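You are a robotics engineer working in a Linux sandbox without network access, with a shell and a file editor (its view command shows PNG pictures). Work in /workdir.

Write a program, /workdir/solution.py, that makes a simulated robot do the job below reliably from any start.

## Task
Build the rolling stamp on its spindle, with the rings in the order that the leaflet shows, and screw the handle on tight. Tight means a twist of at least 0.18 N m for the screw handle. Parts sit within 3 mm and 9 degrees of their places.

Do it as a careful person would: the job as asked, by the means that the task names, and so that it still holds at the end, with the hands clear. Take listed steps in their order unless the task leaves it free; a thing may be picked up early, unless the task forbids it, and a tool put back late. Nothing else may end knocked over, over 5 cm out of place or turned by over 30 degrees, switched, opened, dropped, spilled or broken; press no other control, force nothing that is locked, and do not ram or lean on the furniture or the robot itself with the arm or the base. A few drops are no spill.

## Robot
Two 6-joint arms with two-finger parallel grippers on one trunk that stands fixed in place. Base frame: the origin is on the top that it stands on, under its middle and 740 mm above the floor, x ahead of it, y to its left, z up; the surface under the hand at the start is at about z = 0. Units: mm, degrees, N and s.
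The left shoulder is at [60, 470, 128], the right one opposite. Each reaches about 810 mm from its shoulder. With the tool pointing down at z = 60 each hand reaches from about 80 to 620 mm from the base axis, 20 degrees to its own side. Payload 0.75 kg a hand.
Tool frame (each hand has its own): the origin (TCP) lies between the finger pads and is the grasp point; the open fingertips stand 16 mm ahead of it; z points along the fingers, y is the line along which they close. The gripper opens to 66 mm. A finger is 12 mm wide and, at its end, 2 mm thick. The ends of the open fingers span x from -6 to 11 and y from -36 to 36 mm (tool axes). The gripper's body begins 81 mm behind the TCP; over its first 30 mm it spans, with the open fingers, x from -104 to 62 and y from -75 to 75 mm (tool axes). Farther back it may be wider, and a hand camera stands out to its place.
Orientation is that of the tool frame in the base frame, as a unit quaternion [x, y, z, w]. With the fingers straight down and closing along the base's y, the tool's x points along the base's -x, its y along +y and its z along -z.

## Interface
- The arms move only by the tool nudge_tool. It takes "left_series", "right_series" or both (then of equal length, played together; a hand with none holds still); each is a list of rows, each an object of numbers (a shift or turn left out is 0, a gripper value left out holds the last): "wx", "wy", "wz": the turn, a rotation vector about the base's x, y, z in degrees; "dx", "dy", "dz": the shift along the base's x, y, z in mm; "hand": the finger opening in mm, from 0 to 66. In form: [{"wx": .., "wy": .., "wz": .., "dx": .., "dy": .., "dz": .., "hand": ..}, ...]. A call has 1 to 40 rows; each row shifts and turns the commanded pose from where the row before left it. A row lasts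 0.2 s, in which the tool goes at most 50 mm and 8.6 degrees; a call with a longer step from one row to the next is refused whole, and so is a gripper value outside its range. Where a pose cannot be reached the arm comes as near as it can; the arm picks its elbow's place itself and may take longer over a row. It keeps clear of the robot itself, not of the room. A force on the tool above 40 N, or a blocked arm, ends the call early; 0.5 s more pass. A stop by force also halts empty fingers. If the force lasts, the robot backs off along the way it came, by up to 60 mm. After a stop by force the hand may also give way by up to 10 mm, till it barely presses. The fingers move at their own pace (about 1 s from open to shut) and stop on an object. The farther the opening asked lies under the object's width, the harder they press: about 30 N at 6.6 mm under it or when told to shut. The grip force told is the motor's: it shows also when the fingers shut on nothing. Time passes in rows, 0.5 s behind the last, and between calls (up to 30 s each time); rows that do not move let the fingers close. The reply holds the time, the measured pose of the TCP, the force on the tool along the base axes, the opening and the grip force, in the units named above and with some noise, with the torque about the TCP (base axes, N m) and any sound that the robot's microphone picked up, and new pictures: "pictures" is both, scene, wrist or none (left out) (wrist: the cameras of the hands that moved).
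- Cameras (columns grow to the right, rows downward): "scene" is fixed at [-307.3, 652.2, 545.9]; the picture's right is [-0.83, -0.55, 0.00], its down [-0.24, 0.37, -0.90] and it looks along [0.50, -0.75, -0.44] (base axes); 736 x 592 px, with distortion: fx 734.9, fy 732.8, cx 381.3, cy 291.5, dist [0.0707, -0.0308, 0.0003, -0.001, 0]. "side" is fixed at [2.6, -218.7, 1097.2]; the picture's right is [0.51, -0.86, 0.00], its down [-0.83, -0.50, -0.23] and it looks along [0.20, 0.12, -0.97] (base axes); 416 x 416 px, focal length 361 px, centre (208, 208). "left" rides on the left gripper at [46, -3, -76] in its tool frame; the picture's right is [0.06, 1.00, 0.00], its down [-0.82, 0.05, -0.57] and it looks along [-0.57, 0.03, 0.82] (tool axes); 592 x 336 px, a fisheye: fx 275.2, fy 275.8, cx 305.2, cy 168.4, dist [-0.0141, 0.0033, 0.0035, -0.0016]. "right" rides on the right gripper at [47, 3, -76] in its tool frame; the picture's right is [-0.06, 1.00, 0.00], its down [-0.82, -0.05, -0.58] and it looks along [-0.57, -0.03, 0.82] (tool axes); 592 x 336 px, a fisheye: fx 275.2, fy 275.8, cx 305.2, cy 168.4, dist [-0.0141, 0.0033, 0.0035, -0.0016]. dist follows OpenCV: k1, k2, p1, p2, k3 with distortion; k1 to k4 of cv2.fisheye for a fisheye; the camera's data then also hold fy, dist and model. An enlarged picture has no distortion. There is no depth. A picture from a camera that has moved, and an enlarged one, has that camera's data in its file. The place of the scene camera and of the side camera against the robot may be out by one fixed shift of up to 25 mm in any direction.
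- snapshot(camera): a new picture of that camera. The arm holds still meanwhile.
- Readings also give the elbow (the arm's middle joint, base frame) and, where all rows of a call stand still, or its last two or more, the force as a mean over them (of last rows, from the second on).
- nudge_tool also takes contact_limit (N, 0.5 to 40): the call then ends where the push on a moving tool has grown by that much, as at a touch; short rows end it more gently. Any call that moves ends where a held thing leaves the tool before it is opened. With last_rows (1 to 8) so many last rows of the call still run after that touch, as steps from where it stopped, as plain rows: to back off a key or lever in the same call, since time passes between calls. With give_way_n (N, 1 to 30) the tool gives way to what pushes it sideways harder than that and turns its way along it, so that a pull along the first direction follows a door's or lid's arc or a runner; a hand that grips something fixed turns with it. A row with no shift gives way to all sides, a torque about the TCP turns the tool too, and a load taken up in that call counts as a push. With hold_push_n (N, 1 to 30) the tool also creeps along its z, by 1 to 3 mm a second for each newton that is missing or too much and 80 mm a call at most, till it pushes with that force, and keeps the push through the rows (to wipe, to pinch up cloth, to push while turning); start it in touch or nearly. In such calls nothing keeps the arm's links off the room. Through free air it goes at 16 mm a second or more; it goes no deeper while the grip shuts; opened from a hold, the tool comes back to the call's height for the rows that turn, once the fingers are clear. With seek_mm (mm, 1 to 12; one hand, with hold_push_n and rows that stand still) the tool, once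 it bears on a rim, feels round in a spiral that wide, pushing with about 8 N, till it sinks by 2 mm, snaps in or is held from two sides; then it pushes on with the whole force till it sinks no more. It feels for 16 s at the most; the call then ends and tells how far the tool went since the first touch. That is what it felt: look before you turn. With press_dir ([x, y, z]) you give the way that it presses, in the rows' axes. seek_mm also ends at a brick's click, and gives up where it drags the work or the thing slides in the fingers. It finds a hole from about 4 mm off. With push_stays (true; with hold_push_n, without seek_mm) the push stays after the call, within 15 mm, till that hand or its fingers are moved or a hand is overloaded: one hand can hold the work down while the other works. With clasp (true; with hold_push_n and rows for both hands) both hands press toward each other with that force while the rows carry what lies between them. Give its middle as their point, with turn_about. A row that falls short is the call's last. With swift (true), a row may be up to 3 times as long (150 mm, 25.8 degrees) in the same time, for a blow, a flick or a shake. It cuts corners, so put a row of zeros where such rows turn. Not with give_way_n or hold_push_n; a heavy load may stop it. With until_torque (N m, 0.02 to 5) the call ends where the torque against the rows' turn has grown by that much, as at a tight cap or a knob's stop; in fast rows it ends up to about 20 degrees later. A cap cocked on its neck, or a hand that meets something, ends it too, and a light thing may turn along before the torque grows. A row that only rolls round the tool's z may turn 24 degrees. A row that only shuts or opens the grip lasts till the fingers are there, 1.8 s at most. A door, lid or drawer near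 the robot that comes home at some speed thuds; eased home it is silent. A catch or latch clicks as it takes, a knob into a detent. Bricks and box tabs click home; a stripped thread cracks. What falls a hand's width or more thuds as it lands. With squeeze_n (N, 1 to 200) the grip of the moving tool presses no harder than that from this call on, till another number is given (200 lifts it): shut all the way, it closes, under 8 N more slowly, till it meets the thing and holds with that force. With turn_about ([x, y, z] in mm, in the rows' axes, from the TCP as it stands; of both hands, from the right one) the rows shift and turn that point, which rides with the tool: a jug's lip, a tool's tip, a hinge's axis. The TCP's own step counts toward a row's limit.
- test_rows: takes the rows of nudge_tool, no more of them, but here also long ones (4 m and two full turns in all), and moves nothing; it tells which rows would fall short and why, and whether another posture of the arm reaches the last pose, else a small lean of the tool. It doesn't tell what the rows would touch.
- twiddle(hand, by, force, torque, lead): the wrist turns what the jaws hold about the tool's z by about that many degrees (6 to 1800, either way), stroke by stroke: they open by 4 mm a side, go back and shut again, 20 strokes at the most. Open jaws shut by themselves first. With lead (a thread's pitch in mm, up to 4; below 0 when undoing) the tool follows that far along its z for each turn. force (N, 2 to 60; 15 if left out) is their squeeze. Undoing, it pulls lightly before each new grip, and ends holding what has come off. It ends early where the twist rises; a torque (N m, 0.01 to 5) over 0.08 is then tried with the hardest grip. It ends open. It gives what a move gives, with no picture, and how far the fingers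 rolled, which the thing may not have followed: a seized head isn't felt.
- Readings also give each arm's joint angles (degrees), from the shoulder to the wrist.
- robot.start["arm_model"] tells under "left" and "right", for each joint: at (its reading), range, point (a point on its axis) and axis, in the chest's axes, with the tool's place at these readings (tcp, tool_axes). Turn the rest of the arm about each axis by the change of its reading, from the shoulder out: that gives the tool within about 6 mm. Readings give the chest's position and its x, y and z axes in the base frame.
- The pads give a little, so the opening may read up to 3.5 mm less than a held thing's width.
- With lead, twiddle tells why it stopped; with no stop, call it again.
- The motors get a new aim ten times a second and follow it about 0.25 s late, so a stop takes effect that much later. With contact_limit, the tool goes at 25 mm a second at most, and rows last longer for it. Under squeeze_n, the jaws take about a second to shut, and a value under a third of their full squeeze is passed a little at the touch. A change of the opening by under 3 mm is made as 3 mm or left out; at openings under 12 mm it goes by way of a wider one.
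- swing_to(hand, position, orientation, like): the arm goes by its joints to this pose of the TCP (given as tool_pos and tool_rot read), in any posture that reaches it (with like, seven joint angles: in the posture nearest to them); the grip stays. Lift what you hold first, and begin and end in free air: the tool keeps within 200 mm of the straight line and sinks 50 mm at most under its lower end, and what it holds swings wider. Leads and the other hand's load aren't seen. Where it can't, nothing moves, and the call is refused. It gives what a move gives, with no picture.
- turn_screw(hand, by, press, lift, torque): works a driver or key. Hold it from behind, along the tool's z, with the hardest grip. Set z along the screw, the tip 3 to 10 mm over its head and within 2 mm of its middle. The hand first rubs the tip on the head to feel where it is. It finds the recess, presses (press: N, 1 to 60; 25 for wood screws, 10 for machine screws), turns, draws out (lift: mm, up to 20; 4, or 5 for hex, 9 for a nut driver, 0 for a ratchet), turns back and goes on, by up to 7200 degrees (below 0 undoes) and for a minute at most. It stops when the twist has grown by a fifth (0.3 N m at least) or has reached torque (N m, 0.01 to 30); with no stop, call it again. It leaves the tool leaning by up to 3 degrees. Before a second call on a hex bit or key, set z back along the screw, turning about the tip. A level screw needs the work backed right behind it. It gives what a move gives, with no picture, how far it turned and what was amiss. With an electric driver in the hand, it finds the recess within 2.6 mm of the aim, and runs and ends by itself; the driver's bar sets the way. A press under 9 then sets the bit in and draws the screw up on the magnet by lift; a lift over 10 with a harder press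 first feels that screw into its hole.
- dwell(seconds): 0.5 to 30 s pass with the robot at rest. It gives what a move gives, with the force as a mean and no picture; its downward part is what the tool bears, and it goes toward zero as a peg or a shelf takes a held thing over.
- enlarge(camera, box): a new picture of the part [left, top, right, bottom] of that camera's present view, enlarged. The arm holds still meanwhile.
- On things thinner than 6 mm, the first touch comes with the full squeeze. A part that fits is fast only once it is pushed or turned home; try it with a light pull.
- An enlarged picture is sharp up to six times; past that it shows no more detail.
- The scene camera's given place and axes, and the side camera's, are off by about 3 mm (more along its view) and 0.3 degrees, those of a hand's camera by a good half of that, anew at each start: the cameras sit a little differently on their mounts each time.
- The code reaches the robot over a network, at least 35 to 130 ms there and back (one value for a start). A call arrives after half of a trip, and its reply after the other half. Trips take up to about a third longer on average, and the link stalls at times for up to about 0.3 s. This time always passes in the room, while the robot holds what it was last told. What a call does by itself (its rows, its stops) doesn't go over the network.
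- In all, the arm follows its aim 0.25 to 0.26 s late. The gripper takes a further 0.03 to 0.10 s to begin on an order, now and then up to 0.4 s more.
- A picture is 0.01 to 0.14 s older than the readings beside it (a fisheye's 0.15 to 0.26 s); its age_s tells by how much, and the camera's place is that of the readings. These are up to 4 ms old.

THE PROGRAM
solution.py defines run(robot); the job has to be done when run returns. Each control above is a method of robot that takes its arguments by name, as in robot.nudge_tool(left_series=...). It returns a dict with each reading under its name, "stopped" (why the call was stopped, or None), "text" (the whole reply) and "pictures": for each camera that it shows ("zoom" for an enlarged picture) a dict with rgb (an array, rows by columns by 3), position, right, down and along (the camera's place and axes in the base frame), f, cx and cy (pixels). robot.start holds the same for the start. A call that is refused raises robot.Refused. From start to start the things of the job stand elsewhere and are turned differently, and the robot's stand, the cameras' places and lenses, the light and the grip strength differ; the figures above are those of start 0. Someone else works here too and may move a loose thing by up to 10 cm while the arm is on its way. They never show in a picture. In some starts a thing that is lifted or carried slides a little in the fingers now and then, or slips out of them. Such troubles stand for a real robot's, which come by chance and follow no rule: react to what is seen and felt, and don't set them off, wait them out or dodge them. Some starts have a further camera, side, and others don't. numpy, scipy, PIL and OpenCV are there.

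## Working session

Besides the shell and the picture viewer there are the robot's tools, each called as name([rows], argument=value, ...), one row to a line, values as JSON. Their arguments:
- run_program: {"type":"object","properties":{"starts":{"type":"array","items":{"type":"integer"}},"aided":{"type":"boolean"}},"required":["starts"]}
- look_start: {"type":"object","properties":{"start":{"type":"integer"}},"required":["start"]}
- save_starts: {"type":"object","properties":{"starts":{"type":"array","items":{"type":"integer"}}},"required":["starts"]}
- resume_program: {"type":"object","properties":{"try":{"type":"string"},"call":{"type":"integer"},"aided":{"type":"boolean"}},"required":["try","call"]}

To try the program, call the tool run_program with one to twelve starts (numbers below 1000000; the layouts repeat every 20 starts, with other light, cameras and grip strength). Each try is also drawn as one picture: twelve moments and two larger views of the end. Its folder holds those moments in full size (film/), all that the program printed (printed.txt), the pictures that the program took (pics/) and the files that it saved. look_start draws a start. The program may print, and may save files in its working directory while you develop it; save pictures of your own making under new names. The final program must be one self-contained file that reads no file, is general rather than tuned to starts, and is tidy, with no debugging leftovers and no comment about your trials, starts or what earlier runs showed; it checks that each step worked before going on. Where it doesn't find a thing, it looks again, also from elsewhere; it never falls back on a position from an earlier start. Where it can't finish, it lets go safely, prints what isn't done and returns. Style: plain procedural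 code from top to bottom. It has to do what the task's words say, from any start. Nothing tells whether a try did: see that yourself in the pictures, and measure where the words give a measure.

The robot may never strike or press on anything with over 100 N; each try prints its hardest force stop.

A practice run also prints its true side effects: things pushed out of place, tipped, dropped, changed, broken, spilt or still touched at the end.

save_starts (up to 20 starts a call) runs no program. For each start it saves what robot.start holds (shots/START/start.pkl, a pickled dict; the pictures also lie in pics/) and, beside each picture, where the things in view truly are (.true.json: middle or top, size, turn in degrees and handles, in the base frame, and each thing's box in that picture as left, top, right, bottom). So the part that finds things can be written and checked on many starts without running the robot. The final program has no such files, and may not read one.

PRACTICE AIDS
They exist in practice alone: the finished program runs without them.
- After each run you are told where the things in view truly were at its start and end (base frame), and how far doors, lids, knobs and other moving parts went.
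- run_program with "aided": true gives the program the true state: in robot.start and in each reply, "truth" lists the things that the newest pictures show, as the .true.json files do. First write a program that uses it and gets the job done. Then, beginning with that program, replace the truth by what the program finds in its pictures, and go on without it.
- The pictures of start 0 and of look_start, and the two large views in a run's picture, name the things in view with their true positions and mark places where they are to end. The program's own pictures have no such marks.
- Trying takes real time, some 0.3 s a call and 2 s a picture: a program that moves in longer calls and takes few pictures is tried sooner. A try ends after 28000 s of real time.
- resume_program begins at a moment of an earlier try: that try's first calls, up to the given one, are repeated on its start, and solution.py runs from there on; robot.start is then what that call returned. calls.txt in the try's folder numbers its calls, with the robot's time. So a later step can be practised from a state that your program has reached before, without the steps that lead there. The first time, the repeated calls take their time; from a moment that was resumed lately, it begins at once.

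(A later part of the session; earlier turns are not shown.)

View /workdir/v/scene0.png

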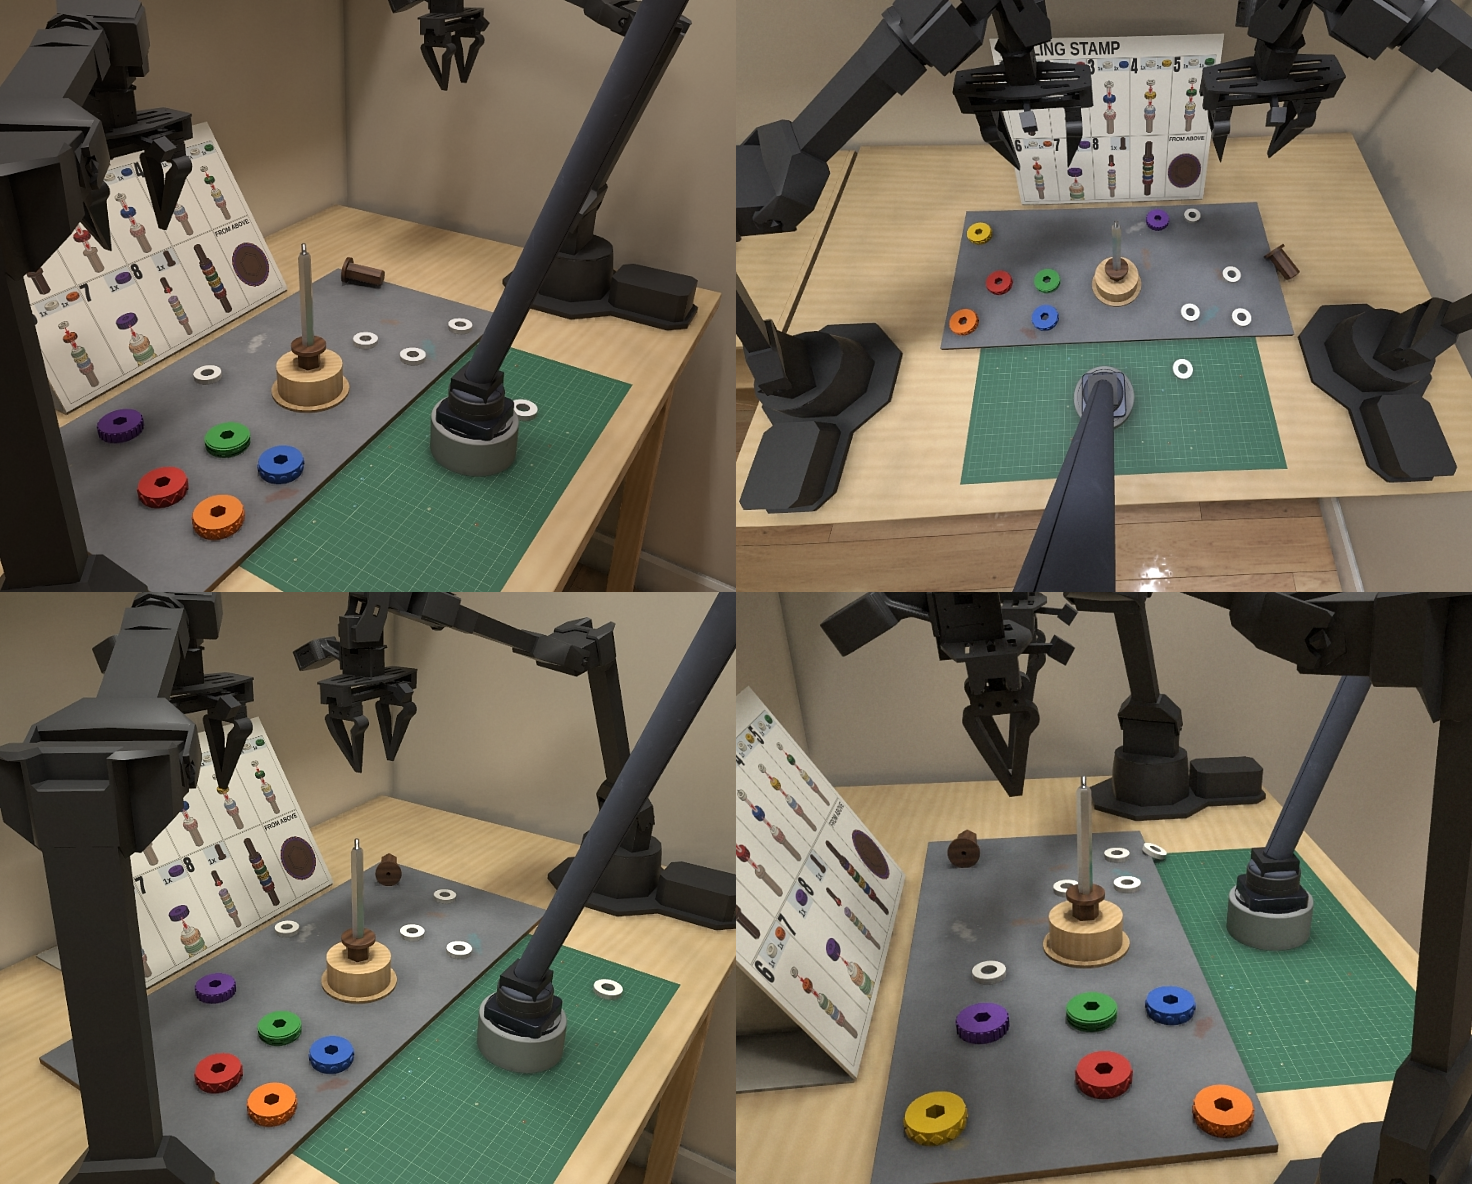

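```bash
cd /workdir; python3 -c "
import cv2,numpy as np
ims=[cv2.resize(cv2.imread(f'shots/{s}/pics/000_scene.png'),(460,370),interpolation=cv2.INTER_AREA) for s in range(4,20)]
cv2.imwrite('v/a.jpg',np.vstack([np.hstack(ims[k:k+4]) for k in range(0,16,4)]))
ims=[cv2.imread(f'shots/{s}/pics/000_{c}.png') for s in (1,6,13) for c in ('left','right')]
cv2.imwrite('v/b.jpg',np.vstack([np.hstack(ims[k:k+2]) for k in range(0,6,2)]))
"
```

```text
(no output)
```

View /workdir/v/a.jpg

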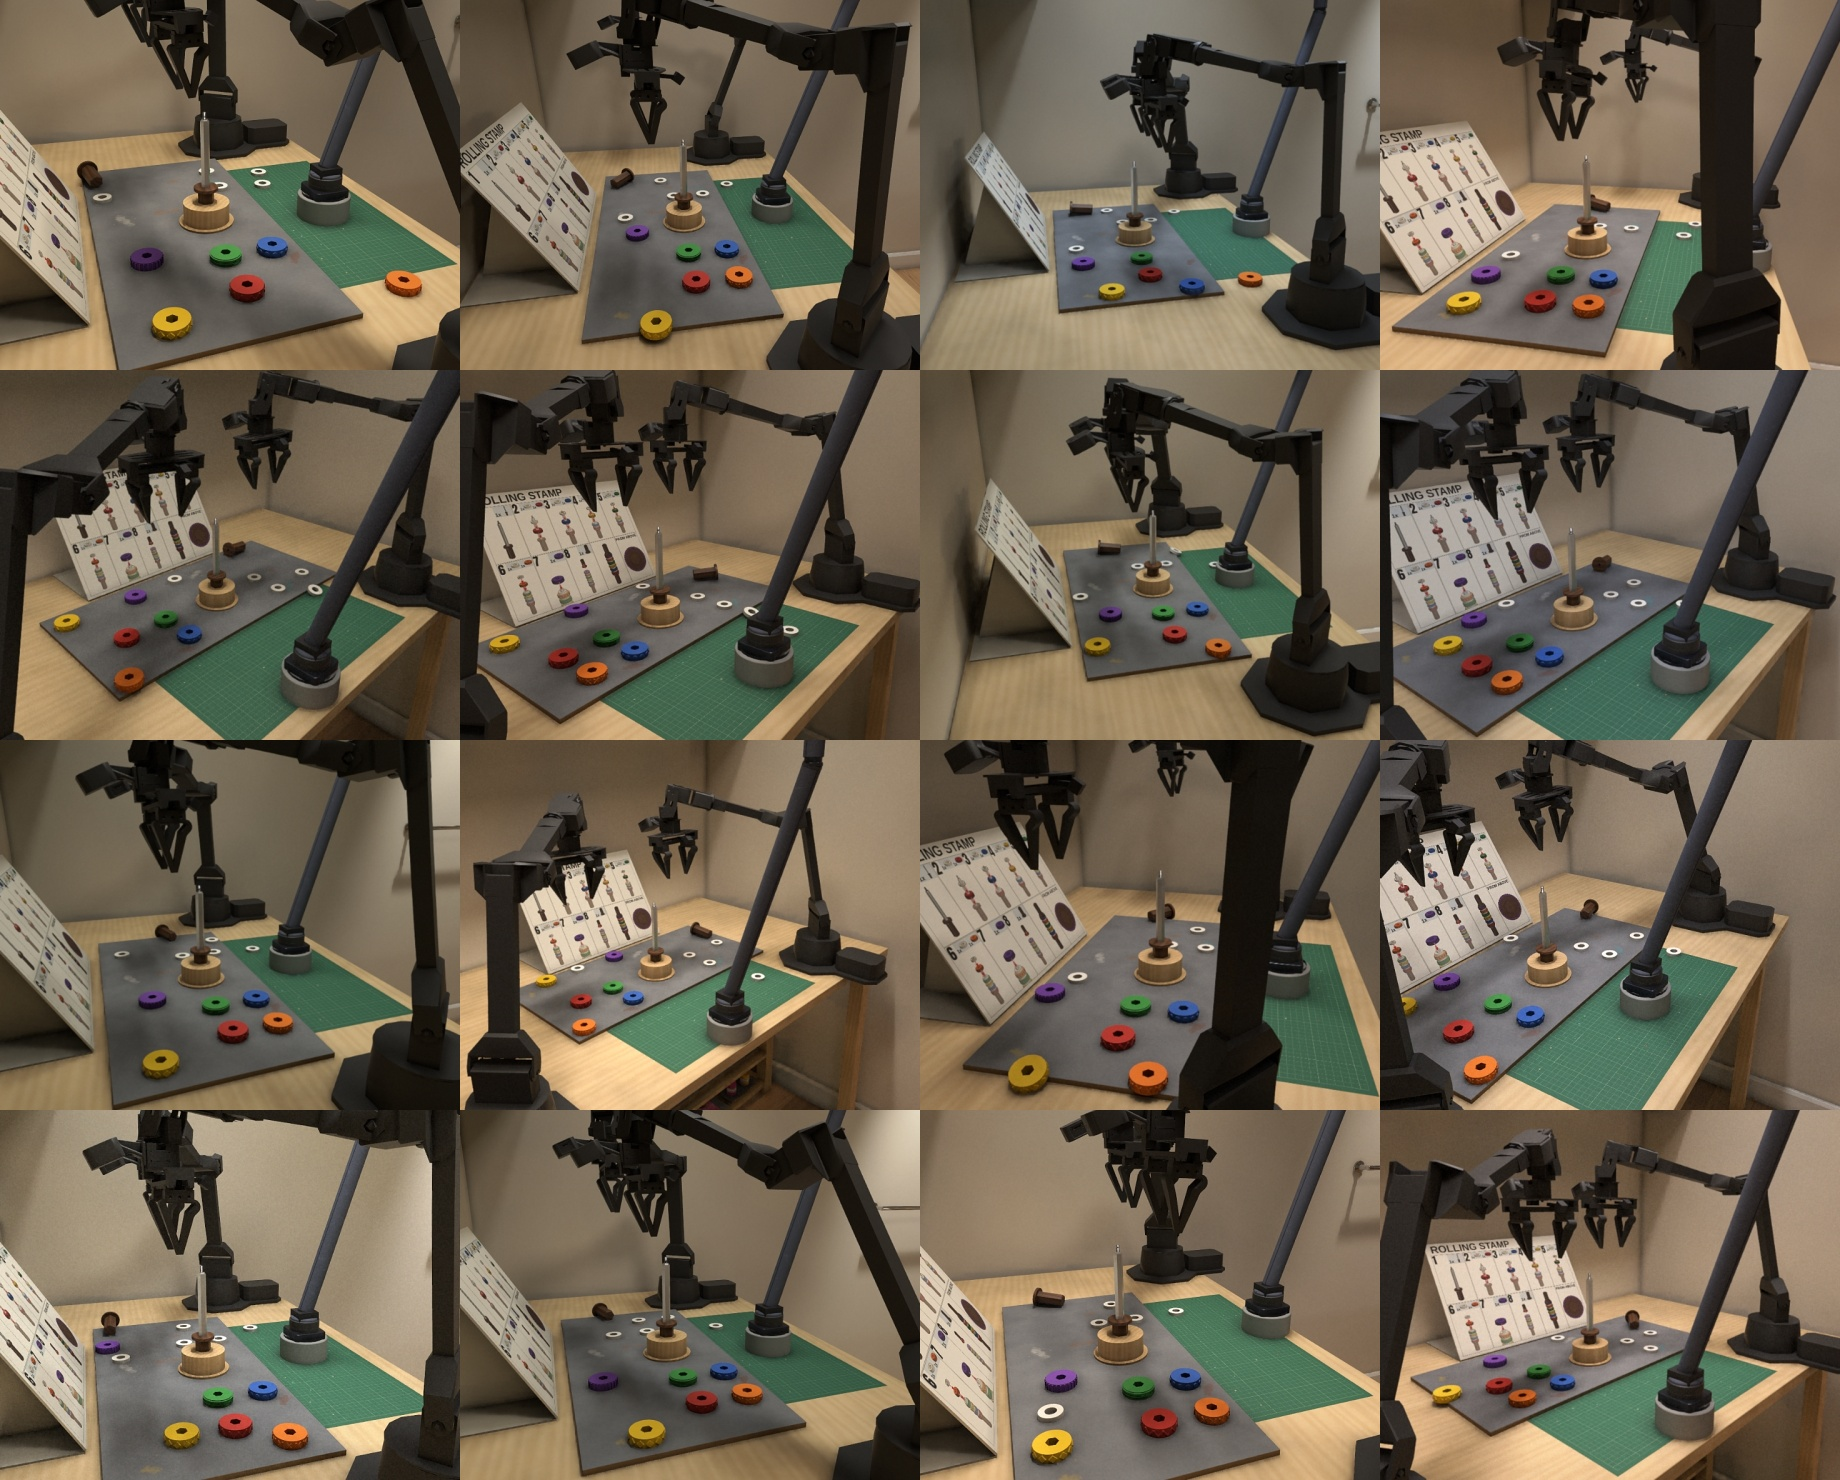

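View /workdir/v/b.jpg

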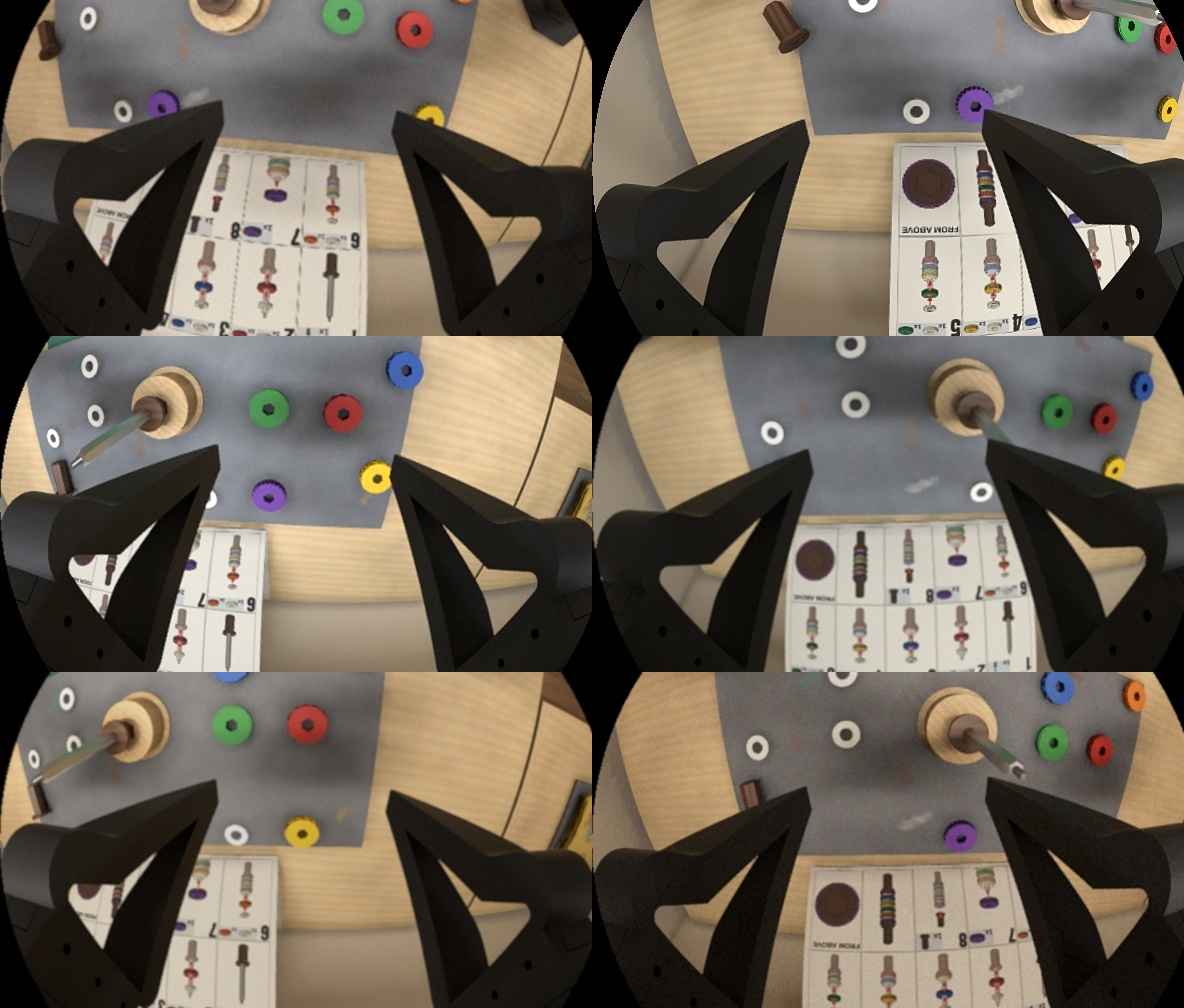

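```bash
cd /workdir; cat > solution.py <<'EOF'
import numpy as np, os, pickle
def run(robot):
    print(os.getcwd(), os.listdir('.'))
    print([m for m in dir(robot) if not m.startswith('_')])
    r = robot.nudge_tool(left_series=[{"dy":30,"dz":5}]*9, right_series=[{"dy":-20,"dz":5}]*9)
    print(r['text']); print(r.keys())
    r = robot.enlarge(camera="scene", box=[250,25,495,210])
    print(r['text']); print({k:v for k,v in r['pictures']['zoom'].items() if k!='rgb'}, r['pictures']['zoom']['rgb'].shape)
    r = robot.enlarge(camera="scene", box=[330,210,450,310])
    r = robot.enlarge(camera="scene", box=[500,225,600,305])
    r = robot.enlarge(camera="scene", box=[230,250,350,345])
    r = robot.enlarge(camera="right", box=[200,50,400,200])
    print(r['text']); print({k:v for k,v in r['pictures']['zoom'].items() if k!='rgb'}, r['pictures']['zoom']['rgb'].shape)
    print(r.get('truth'))
EOF
```

```text
(no output)
```

run_program(starts=[1], aided=true)

```text
start 1: the program ran to its end; ended at 3 s after 6 calls; force stops 0; side effects: none; picture: runs/002_start1/film.png
truly, at the start (base frame, mm): red stamp ring middle [235.0, 205.0, 16.0], turned -90.0 degrees; white spacer middle [155.0, -170.0, 13.0], turned 90.0 degrees; blue stamp ring middle [155.0, 110.0, 16.0], turned -73.0 degrees; white spacer middle [141.0, -266.0, 13.0], turned 67.0 degrees; yellow stamp ring middle [357.0, 259.0, 16.0], turned 19.0 degrees; white spacer middle [48.0, -143.0, 4.0], turned -133.0 degrees; green stamp ring middle [235.0, 110.0, 16.0], turned -39.0 degrees; white spacer middle [235.0, -265.0, 13.0], turned 90.0 degrees; orange stamp ring middle [153.0, 261.0, 16.0], turned -105.0 degrees; white spacer middle [389.0, -206.0, 13.0], turned 45.0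 degrees; purple stamp ring middle [379.0, -127.0, 16.0], turned 122.0 degrees; screw handle middle [252.0, -370.0, 23.0], turned -57.0 degrees; stamp spindle middle [225.0, -30.0, 114.0], turned -90.0 degrees; rolling stamp work board middle [265.0, -30.0, 25.0], turned -90.0 degrees; rolling stamp leaflet middle [540.0, -30.0, 133.0], turned -90.0 degrees
truly, at the end (base frame, mm): red stamp ring middle [235.0, 205.0, 16.0], turned -90.0 degrees; white spacer middle [155.0, -170.0, 13.0], turned 90.0 degrees; blue stamp ring middle [155.0, 110.0, 16.0], turned -73.0 degrees; white spacer middle [141.0, -266.0, 13.0], turned 67.0 degrees; yellow stamp ring middle [357.0, 259.0, 16.0], turned 19.0 degrees; white spacer middle [48.0, -143.0, 4.0], turned -133.0 degrees; green stamp ring middle [235.0, 110.0, 16.0], turned -39.0 degrees; white spacer middle [235.0, -265.0, 13.0], turned 90.0 degrees; orange stamp ring middle [153.0, 261.0, 16.0], turned -105.0 degrees; white spacer middle [389.0, -206.0, 13.0], turned 45.0 degrees; purple stamp ring middle [379.0, -127.0, 16.0], turned 122.0 degrees; screw handle middle [252.0, -370.0, 23.0], turned -57.0 degrees; stamp spindle middle [225.0, -30.0, 114.0], turned -90.0 degrees
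 the tool's z of", 'chest position', 'chest axes', 'head pan, tilt', 'truth', 'pictures'])
3.04 times; it has an f, cx and cy of its own
{'position': array([-87.1,  -3.1, 624.7]), 'right': array([-0.0422, -0.9991,  0.    ]), 'down': array([-0.8974,  0.0379, -0.4396]), 'along': array([ 0.4392, -0.0186, -0.8982]), 'f': 1036.8, 'cx': 393.5, 'cy': 811.3, 'age_s': 0.051} (589, 736, 3)
2.63 times; it has an f, cx and cy of its own
{'position': array([ 242.9, -386.6,  407.8]), 'right': array([ 0.0602,  0.9982, -0.0027]), 'down': array([ 0.8267, -0.0484,  0.5606]), 'along': array([ 0.5594, -0.036 , -0.8282]), 'f': 722.8, 'cx': 312.9, 'cy': 427.6, 'age_s': 0.241} (592, 592, 3)
[{'name': 'red stamp ring', 'centre': [235.0, 205.0, 16.0], 'size': [50.0, 51.0, 14.0], 'yaw': -90.0, 'tilt': 0, 'foot_top_z': [9.0, 23.0]}, {'name': 'white spacer', 'centre': [155.0, -170.0, 13.0], 'size': [36.0, 34.0, 8.0], 'yaw': 90.0, 'tilt': 0, 'foot_top_z': [9.0, 17.0]}, {'name': 'blue stamp ring', 'centre': [155.0, 110.0, 16.0], 'size': [50.0, 51.0, 14.0], 'yaw': -73.0, 'tilt': 0, 'foot_top_z': [9.0, 23.0]}, {'name': 'white spacer', 'centre': [141.0, -266.0, 13.0], 'size': [36.0, 34.0, 8.0], 'yaw': 67.0, 'tilt': 0, 'foot_top_z': [9.0, 17.0]}, {'name': 'yellow stamp ring', 'centre': [357.0, 259.0, 16.0], 'size': [50.0, 51.0, 14.0], 'yaw': 19.0, 'tilt': 0, 'foot_top_z': [9.0, 23.0]}, {'name': 'white spacer', 'centre': [48.0, -143.0, 4.0], 'size': [36.0, 34.0, 8.0], 'yaw': -133.0, 'tilt': 0, 'foot_top_z': [0.0, 8.0]}, {'name': 'green stamp ring', 'centre': [235.0, 110.0, 16.0], 'size': [50.0, 51.0, 14.0], 'yaw': -39.0, 'tilt': 0, 'foot_top_z': [9.0, 23.0]}, {'name': 'white spacer', 'centre': [235.0, -265.0, 13.0], 'size': [36.0, 34.0, 8.0], 'yaw': 90.0, 'tilt': 0, 'foot_top_z': [9.0, 17.0]}, {'name': 'orange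 stamp ring', 'centre': [153.0, 261.0, 16.0], 'size': [50.0, 51.0, 14.0], 'yaw': -105.0, 'tilt': 0, 'foot_top_z': [9.0, 23.0]}, {'name': 'white spacer', 'centre': [389.0, -206.0, 13.0], 'size': [36.0, 34.0, 8.0], 'yaw': 45.0, 'tilt': 0, 'foot_top_z': [9.0, 17.0]}, {'name': 'purple stamp ring', 'centre': [379.0, -127.0, 16.0], 'size': [50.0, 51.0, 14.0], 'yaw': 122.0, 'tilt': 0, 'foot_top_z': [9.0, 23.0]}, {'name': 'screw handle', 'centre': [252.0, -370.0, 23.0], 'size': [44.0, 41.0, 66.0], 'yaw': -57.0, 'tilt': 104, 'foot_top_z': [-6.0, 51.0]}, {'name': 'stamp spindle', 'centre': [225.0, -30.0, 114.0], 'size': [44.0, 44.0, 202.0], 'yaw': -90.0, 'tilt': 0, 'foot_top_z': [13.0, 215.0]}]
```

```bash
cd /workdir; ls -R runs/002_start1 | head -50; cut -c1-1500 runs/002_start1/printed.txt | head -30; cat runs/002_start1/calls.txt | cut -c1-200; python3 -c "
import cv2,numpy as np,glob
f=sorted(glob.glob('runs/002_start1/pics/*zoom*.png')); print(f)
ims=[cv2.resize(cv2.imread(x),(736,592)) for x in f[:4]]
ims[0]=cv2.imread(f[0]); cv2.imwrite('v/a.png',cv2.resize(ims[0],None,fx=2,fy=2,interpolation=cv2.INTER_CUBIC))
cv2.imwrite('v/b.jpg',np.hstack([cv2.resize(i,(600,483)) for i in ims[1:]]))
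"
```

```text
runs/002_start1:
calls.txt
film
film.png
pics
printed.txt
solution.py

runs/002_start1/film:
00_0s.png
01_0s.png
02_0s.png
03_0s.png
04_0s.png
05_0s.png
06_3s.png
07_3s.png
08_3s.png
09_3s.png
10_3s.png
11_3s.png

runs/002_start1/pics:
000_left.json
000_left.png
000_right.json
000_right.png
000_scene.json
000_scene.png
000_side.json
000_side.png
002_zoom.json
002_zoom.png
003_zoom.json
003_zoom.png
004_zoom.json
004_zoom.png
005_zoom.json
005_zoom.png
006_zoom.json
006_zoom.png
/workdir/runs/002_start1 ['.link', 'solution.py', 'printed.txt', 'pics']
['Refused', 'start']
clock: 2.4
left_tool_pos: [286.0, 330.3, 333.4]
left_tool_rot: [0.0, 1.0, 0.003, -0.005]
left_wrist_force: [6.7, -5.5, 7.1]
left_wrist_torque: [-0.11, -0.28, 0.02]
left_opening: 66.1
left_grip_force: 0.1
left_joint angles: [31.6, -14.0, 0.0, 84.6, 0.1, 110.1, 31.6]
left_elbow: [46.9, 477.8, 433.8]
right_tool_pos: [288.8, -388.6, 331.8]
right_tool_rot: [-0.001, 1.0, -0.002, -0.009]
right_wrist_force: [4.4, 2.6, 0.9]
right_wrist_torque: [0.15, -0.22, -0.02]
right_opening: 66.1
right_grip_force: 0.0
right_joint angles: [19.4, -18.1, 0.0, 88.7, 0.2, 110.5, 19.4]
right_elbow: [24.9, -482.1, 431.9]
left joints allow a turn about the tool's z of: [200.0, -140.0]
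right joints allow a turn about the tool's z of: [150.0, -190.0]
chest position: [-0.1, 0.0, 128.2]
chest axes: [[1.0, 0.0, 0.0], [0.0, 1.0, 0.0], [0.0, 0.0, 1.0]]
head pan, tilt: [-2.4, 63.9]
dict_keys(['stopped', 'text', 'clock', 'left_tool_pos', 'left_tool_rot', 'left_wrist_force', 'left_wrist_torque', 'left_opening', 'left_grip_force', 'left_joint angles', 'left_elbow', 'right_tool_pos', 'right_tool_rot', 'right_wrist_force', 'right_wrist_torque', 'right_opening', 'right_grip_force', 'right_joint angles', 'right_elbow', "left joints allow a turn about the tool's z of", "right joints allow a turn about the tool's z of", 'chest position', 'chest axes', 'head pan, tilt', 'truth', 'pictures'])
3.04 times; it has an f, cx and cy of its own
{'position': array([-87.1,  -3.1, 624.7]), 'right': array([-0.0422, -0.9991,  0.    ]), 'down': array([-0.8974,  0.0379, -0.4396]), 'along': array([ 0.4392, -0.0186, -0.8982]), 'f': 1036.8, 'cx': 393.5, 'cy': 811.3, 'age_s': 0.051} (589, 736, 3)
2.63 times; it has an f, cx and cy of its own
{'position': array([ 242.9, -386.6,  407.8]), 'right': array([ 0.0602,  0.9982, -0.0027]), 'down': array([ 0.8267, -0.0484,  0.5606]), 'along': array([ 0.5594, -0.036 , -0.8282]), 'f': 722.8, 'cx': 312.9, 'cy': 427.6, 'age_s': 0.241} (592, 592, 3)
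[{'name': 'red stamp ring', 'centre': [235.0, 205.0, 16.0], 'size': [50.0, 51.0, 14.0], 'yaw': -90.0, 'tilt': 0, 'foot_top_z': [9.0, 23.0]}, {'name': 'white spacer', 'centre': [155.0, -170.0, 13.0], 'size': [36.0, 34.0, 8.0], 'yaw': 90.0, 'tilt': 0, 'foot_top_z': [9.0, 17.0]}, {'name': 'blue stamp ring', 'centre': [155.0, 110.0, 16.0], 'size': [50.0, 51.0, 14.0], 'yaw': -73.0, 'tilt': 0, 'foot_top_z': [9.0, 23.0]}, {'name': 'white spacer', 'centre': [141.0, -266.0, 13.0], 'size': [36.0, 34.0, 8.0], 'yaw': 67.0, 'tilt': 0, 'foot_top_z': [9.0, 17.0]}, {'name': 'yellow stamp ring', 'centre': [357.0, 259.0, 16.0], 'size': [50.0, 51.0, 14.0], 'yaw': 19.0, 'tilt': 0, 'foot_top_z': [9.0, 23.0]}, {'name': 'white spacer', 'centre': [48.0, -143.0, 4.0], 'size': [36.0, 34.0, 8.0], 'yaw': -133.0, 'tilt': 0, 'foot_top_z': [0.0, 8.0]}, {'name': 'green stamp ring', 'centre': [235.0, 110.0, 16.0], 'size': [50.0, 51.0, 14.0], 'yaw': -39.0, 'tilt': 0, 'foot_top_z': [9.0, 23.0]}, {'name': 'white spacer', 'centre': [235.0, -265.0, 13.0], 'size': [36.0, 34.0, 8.0], 'yaw': 90.0, 'tilt': 0, 'foot_top_z': [9.0, 17.0]}, {'name': 'orange stamp ring', 'centre': [153.0, 261.0, 16.0], 'size': [50.0, 51.0, 14.0], 'yaw': -105.0, 'tilt': 0, 'foot_top_z': [9.0, 23.0]}, {'name': 'white spacer', 'centre': [389.0, -206.0, 13.0], 'size': [36.0, 34.0, 8.0], 'yaw': 45.0, 'tilt': 0, 'foot_top_z': [9.0, 17.0]}, {'name': 'purple stamp ring', 'centre': [379.0, -127.0, 16.0], 'size': [50.0, 51.0, 14.0], 'yaw': 122.0, '
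1 2.4 s nudge_tool
2 2.4 s enlarge
3 2.5 s enlarge
4 2.6 s enlarge
5 2.7 s enlarge
6 2.7 s enlarge
['runs/002_start1/pics/002_zoom.png', 'runs/002_start1/pics/003_zoom.png', 'runs/002_start1/pics/004_zoom.png', 'runs/002_start1/pics/005_zoom.png', 'runs/002_start1/pics/006_zoom.png']
```

View /workdir/v/a.png

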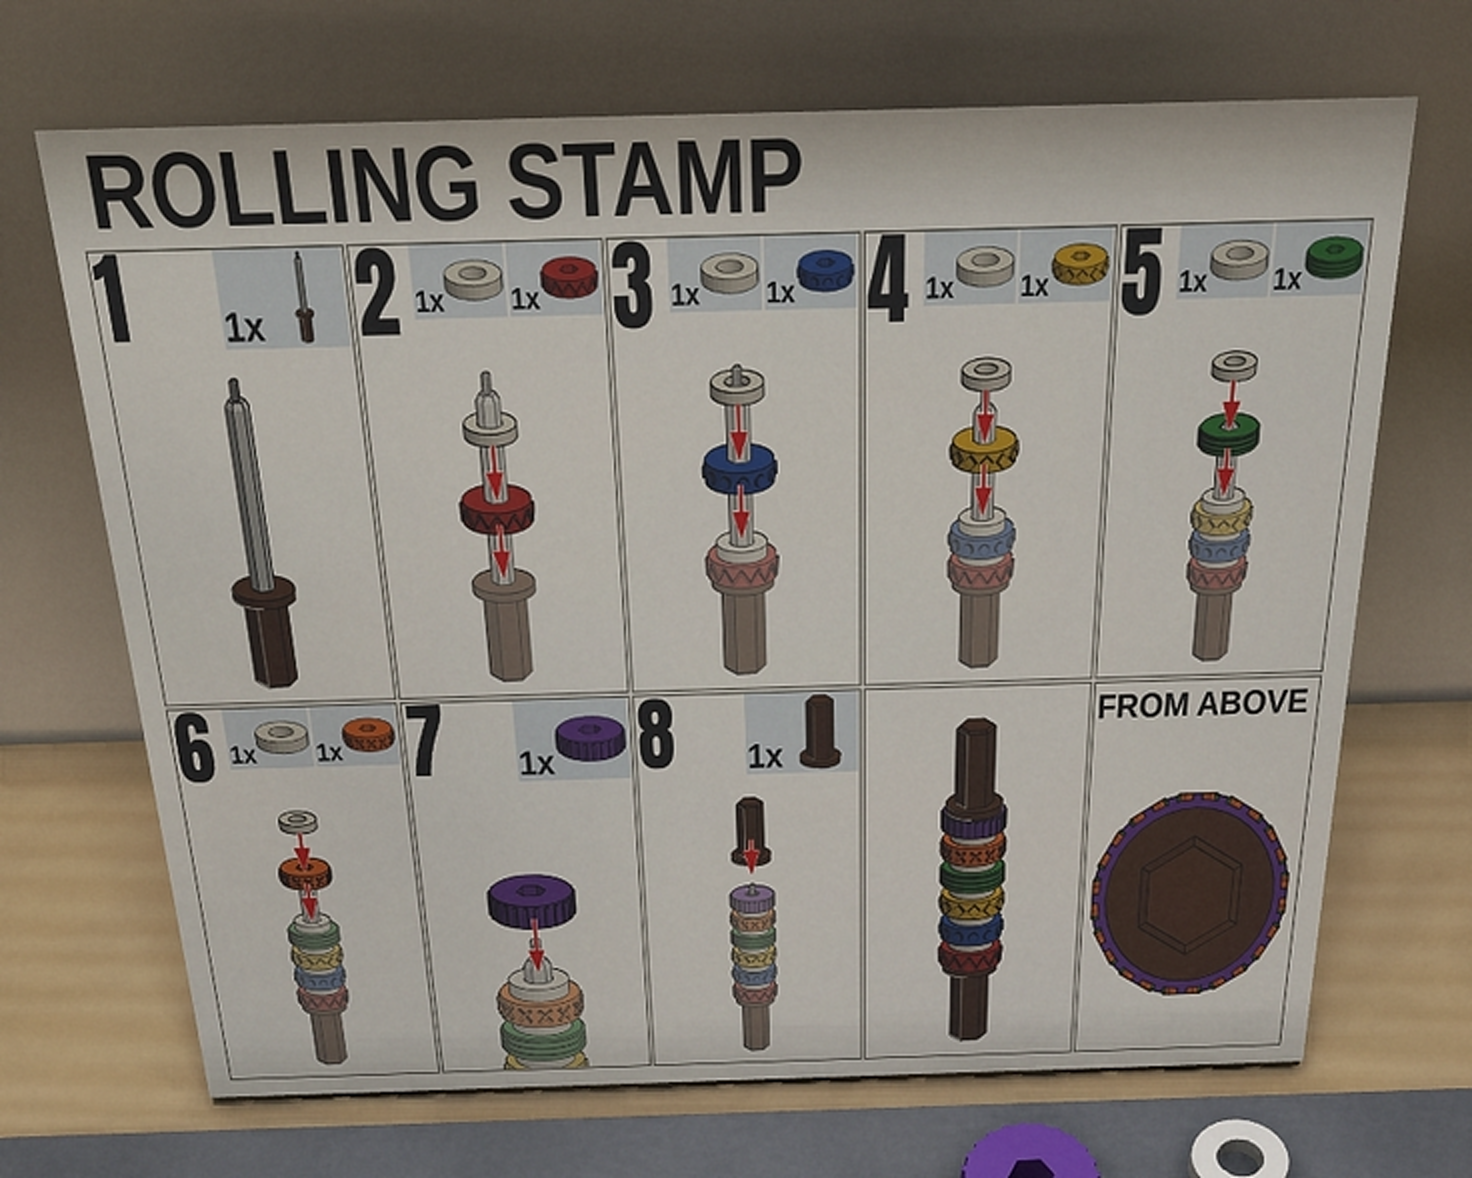

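View /workdir/v/b.jpg

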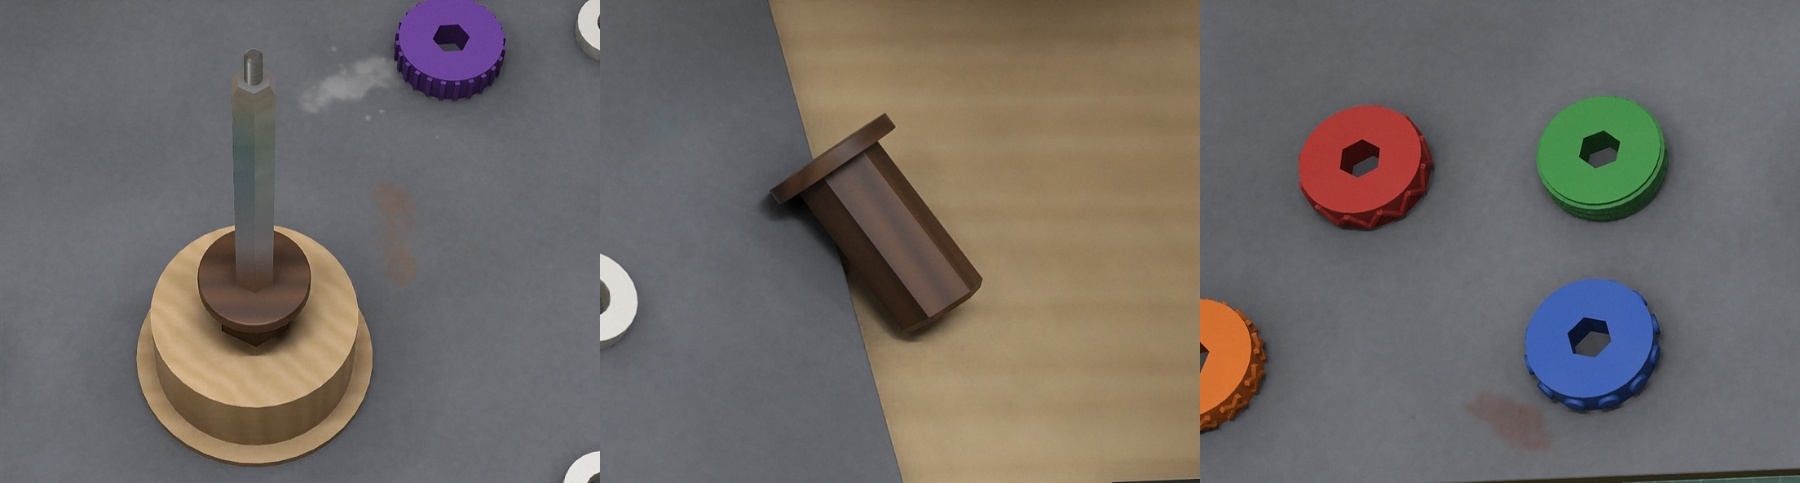

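```bash
cd /workdir; cat > solution.py <<'EOF'
import numpy as np, os, pickle, time
from scipy.spatial.transform import Rotation as Rot
def run(robot):
    def show(tag, r, h='left'):
        print(tag, r['clock'], r[h+'_tool_pos'], np.round((Rot.from_quat(r[h+'_tool_rot'])*Rot.from_quat([0,1,0,0]).inv()).as_rotvec(degrees=True),1), r[h+'_wrist_force'], r[h+'_joint angles'], r['stopped'])
    show('start', robot.start)
    for k in range(3):
        show('zero', robot.nudge_tool(left_series=[{"dx":0}]))
    show('up20', robot.nudge_tool(left_series=[{"dz":20}]))
    for k in range(3):
        show('zero', robot.nudge_tool(left_series=[{"dx":0}]))
    show('dwell', robot.dwell(seconds=2))
    for ax in ('dx','dy','dz'):
        for s in (1,-1):
            for k in range(6):
                show(f'{ax}{s*1.5}', robot.nudge_tool(left_series=[{ax:s*1.5}]))
    for ax in ('dx','dy','dz'):
        for s in (1,-1):
            show(f'{ax}{s*30}', robot.nudge_tool(left_series=[{ax:s*10}]*3))
    for ax in ('wx','wy','wz'):
        for s in (1,-1):
            for k in range(2):
                show(f'{ax}{s*1.5}', robot.nudge_tool(left_series=[{ax:s*1.5}]))
    r=robot.test_rows(left_series=[{"dy":-400}]); print(r['text'], r.keys())
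EOF
```

```text
(no output)
```

run_program(starts=[0])

```text
start 0: the program ran to its end; ended at 57 s after 63 calls; force stops 0; side effects: none; picture: runs/003_start0/film.png
truly, at the start (base frame, mm): red stamp ring middle [235.0, 255.0, 16.0], turned -90.0 degrees; white spacer middle [155.0, -120.0, 13.0], turned 90.0 degrees; blue stamp ring middle [155.0, 160.0, 16.0], turned -73.0 degrees; white spacer middle [141.0, -234.0, 13.0], turned -42.0 degrees; yellow stamp ring middle [345.0, 339.0, 16.0], turned -9.0 degrees; white spacer middle [235.0, -120.0, 13.0], turned 90.0 degrees; green stamp ring middle [235.0, 160.0, 16.0], turned -39.0 degrees; white spacer middle [-19.0, -99.0, 4.0], turned 100.0 degrees; orange stamp ring middle [155.0, 255.0, 16.0], turned -22.0 degrees; white spacer middle [358.0, 71.0, 13.0], turned -32.0 degrees; purple stamp ring middle [359.0, 209.0, 16.0], turned -67.0 degrees; screw handle middle [350.0, -283.0, 27.0], turned -75.0 degrees; stamp spindle middle [225.0, 20.0, 114.0], turned -90.0 degrees; rolling stamp work board middle [265.0, 20.0, 25.0], turned -90.0 degrees; rolling stamp leaflet middle [546.0, 8.0, 133.0], turned -90.0 degrees
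truly, at the end (base frame, mm): red stamp ring middle [235.0, 255.0, 16.0], turned -90.0 degrees; white spacer middle [155.0, -120.0, 13.0], turned 90.0 degrees; blue stamp ring middle [155.0, 160.0, 16.0], turned -73.0 degrees; white spacer middle [141.0, -234.0, 13.0], turned -42.0 degrees; yellow stamp ring middle [345.0, 339.0, 16.0], turned -9.0 degrees; white spacer middle [235.0, -120.0, 13.0], turned 90.0 degrees; green stamp ring middle [235.0, 160.0, 16.0], turned -39.0 degrees; white spacer middle [-19.0, -99.0, 4.0], turned 100.0 degrees; orange stamp ring middle [155.0, 255.0, 16.0], turned -22.0 degrees; white spacer middle [358.0, 71.0, 13.0], turned -32.0 degrees; purple stamp ring middle [359.0, 209.0, 16.0], turned -67.0 degrees; screw handle middle [350.0, -283.0, 27.0], turned -75.0 degrees; stamp spindle middle [225.0, 20.0, 114.0], turned -90.0 degrees; rolling stamp work board middle [265.0, 20.0, 25.0], turned -90.0 degrees; rolling stamp leaflet middle [546.0, 8.0, 133.0], turned -90.0 degrees
9] None
dz-1.5 38.5 [289.2, 206.3, 310.7] [0.2 0.3 0. ] [3.4, -4.9, 7.0] [49.0, 0.5, 0.0, 73.4, 0.1, 106.4, 48.9] None
dz-1.5 39.3 [289.2, 206.3, 307.6] [0.5 0.3 0. ] [3.6, -5.6, 7.4] [48.9, 0.5, 0.0, 74.0, 0.1, 106.0, 48.9] None
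dx30 40.5 [317.5, 207.6, 308.4] [0.2 0.3 0. ] [-9.5, 9.3, -11.0] [45.5, 4.1, 0.0, 69.4, 0.1, 106.8, 45.5] None
dx-30 41.8 [293.2, 203.1, 301.2] [1.3 1.1 0. ] [9.3, -10.2, 8.4] [48.8, 1.9, 0.0, 73.6, 0.1, 106.2, 48.8] None
dy30 43.0 [292.1, 231.9, 302.6] [1.1 1.1 0. ] [8.5, -10.2, 7.9] [45.7, -2.4, 0.0, 78.6, 0.1, 105.4, 45.6] None
dy-30 44.3 [289.9, 209.1, 307.8] [0.1 0.2 0. ] [-6.5, 8.6, -9.6] [48.6, -0.1, 0.0, 74.7, 0.1, 105.6, 48.6] None
dz30 45.5 [289.8, 208.1, 337.5] [0.1 0.2 0. ] [-8.6, 9.2, -11.6] [48.7, 2.2, 0.0, 66.0, 0.1, 112.1, 48.7] None
dz-30 46.8 [292.5, 203.5, 300.7] [1.3 1.3 0. ] [9.7, -10.3, 8.9] [48.8, 1.8, 0.0, 73.9, 0.1, 106.0, 48.8] None
wx1.5 47.6 [290.6, 205.0, 300.9] [2.2 0.8 0. ] [-2.7, 4.5, -7.9] [49.4, 1.7, 0.0, 74.0, -0.8, 106.6, 49.1] None
wx1.5 48.5 [288.6, 207.1, 306.2] [ 3.2  0.3 -0.1] [-6.7, 8.5, -10.1] [50.0, 1.7, 0.0, 72.9, -1.9, 108.0, 49.3] None
wx-1.5 49.3 [289.7, 204.5, 306.5] [ 2.3  0.2 -0.1] [4.0, -6.1, 6.2] [49.9, 1.7, 0.0, 72.8, -1.4, 107.3, 49.3] None
wx-1.5 50.2 [291.4, 202.1, 301.7] [ 1.1  0.8 -0.1] [8.6, -10.8, 9.1] [49.2, 1.7, 0.0, 73.7, -0.1, 106.0, 49.1] None
wy1.5 51.0 [289.8, 204.5, 302.1] [ 1.1  2.1 -0.1] [-1.8, 2.1, -7.4] [48.6, 1.7, 0.0, 73.7, 1.0, 106.8, 48.7] None
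wy1.5 51.9 [288.4, 205.8, 303.8] [ 0.7  3.2 -0.1] [-5.6, 5.0, -8.9] [48.1, 1.7, 0.0, 73.4, 2.0, 107.5, 48.5] None
wy-1.5 52.7 [289.4, 205.3, 303.8] [ 0.8  2.5 -0.1] [4.1, -2.6, 3.1] [48.3, 1.7, 0.0, 73.4, 1.4, 107.2, 48.5] None
wy-1.5 53.6 [291.4, 203.1, 300.8] [ 1.   1.4 -0.2] [8.6, -9.9, 7.9] [48.9, 1.7, 0.0, 74.0, 0.4, 106.0, 48.7] None
wz1.5 54.4 [291.8, 203.3, 300.7] [1.1 1.1 1.4] [6.5, -6.8, 6.4] [48.9, 1.6, 0.0, 74.0, 0.2, 106.0, 50.3] None
wz1.5 55.3 [291.9, 203.6, 300.8] [1.1 1.  2.9] [4.1, -4.8, 0.8] [49.0, 1.6, 0.0, 74.0, 0.0, 105.9, 51.8] None
wz-1.5 56.1 [291.9, 203.7, 301.1] [1.3 0.9 1.9] [4.2, -3.4, 0.8] [49.0, 1.6, 0.0, 74.0, -0.1, 105.9, 50.9] None
wz-1.5 57.0 [291.7, 203.5, 300.8] [1.3 0.9 0.5] [8.8, -10.4, 8.3] [49.0, 1.6, 0.0, 74.1, -0.1, 105.9, 49.5] None
left hand would fall short: row 1 (row 1: joint 5 at its end (1 is at the shoulder); short by 252.0 mm and 0.0 degrees; no clear posture reaches the last pose from here) dict_keys(['stopped', 'text', 'left hand would fall short', 'pictures'])
```

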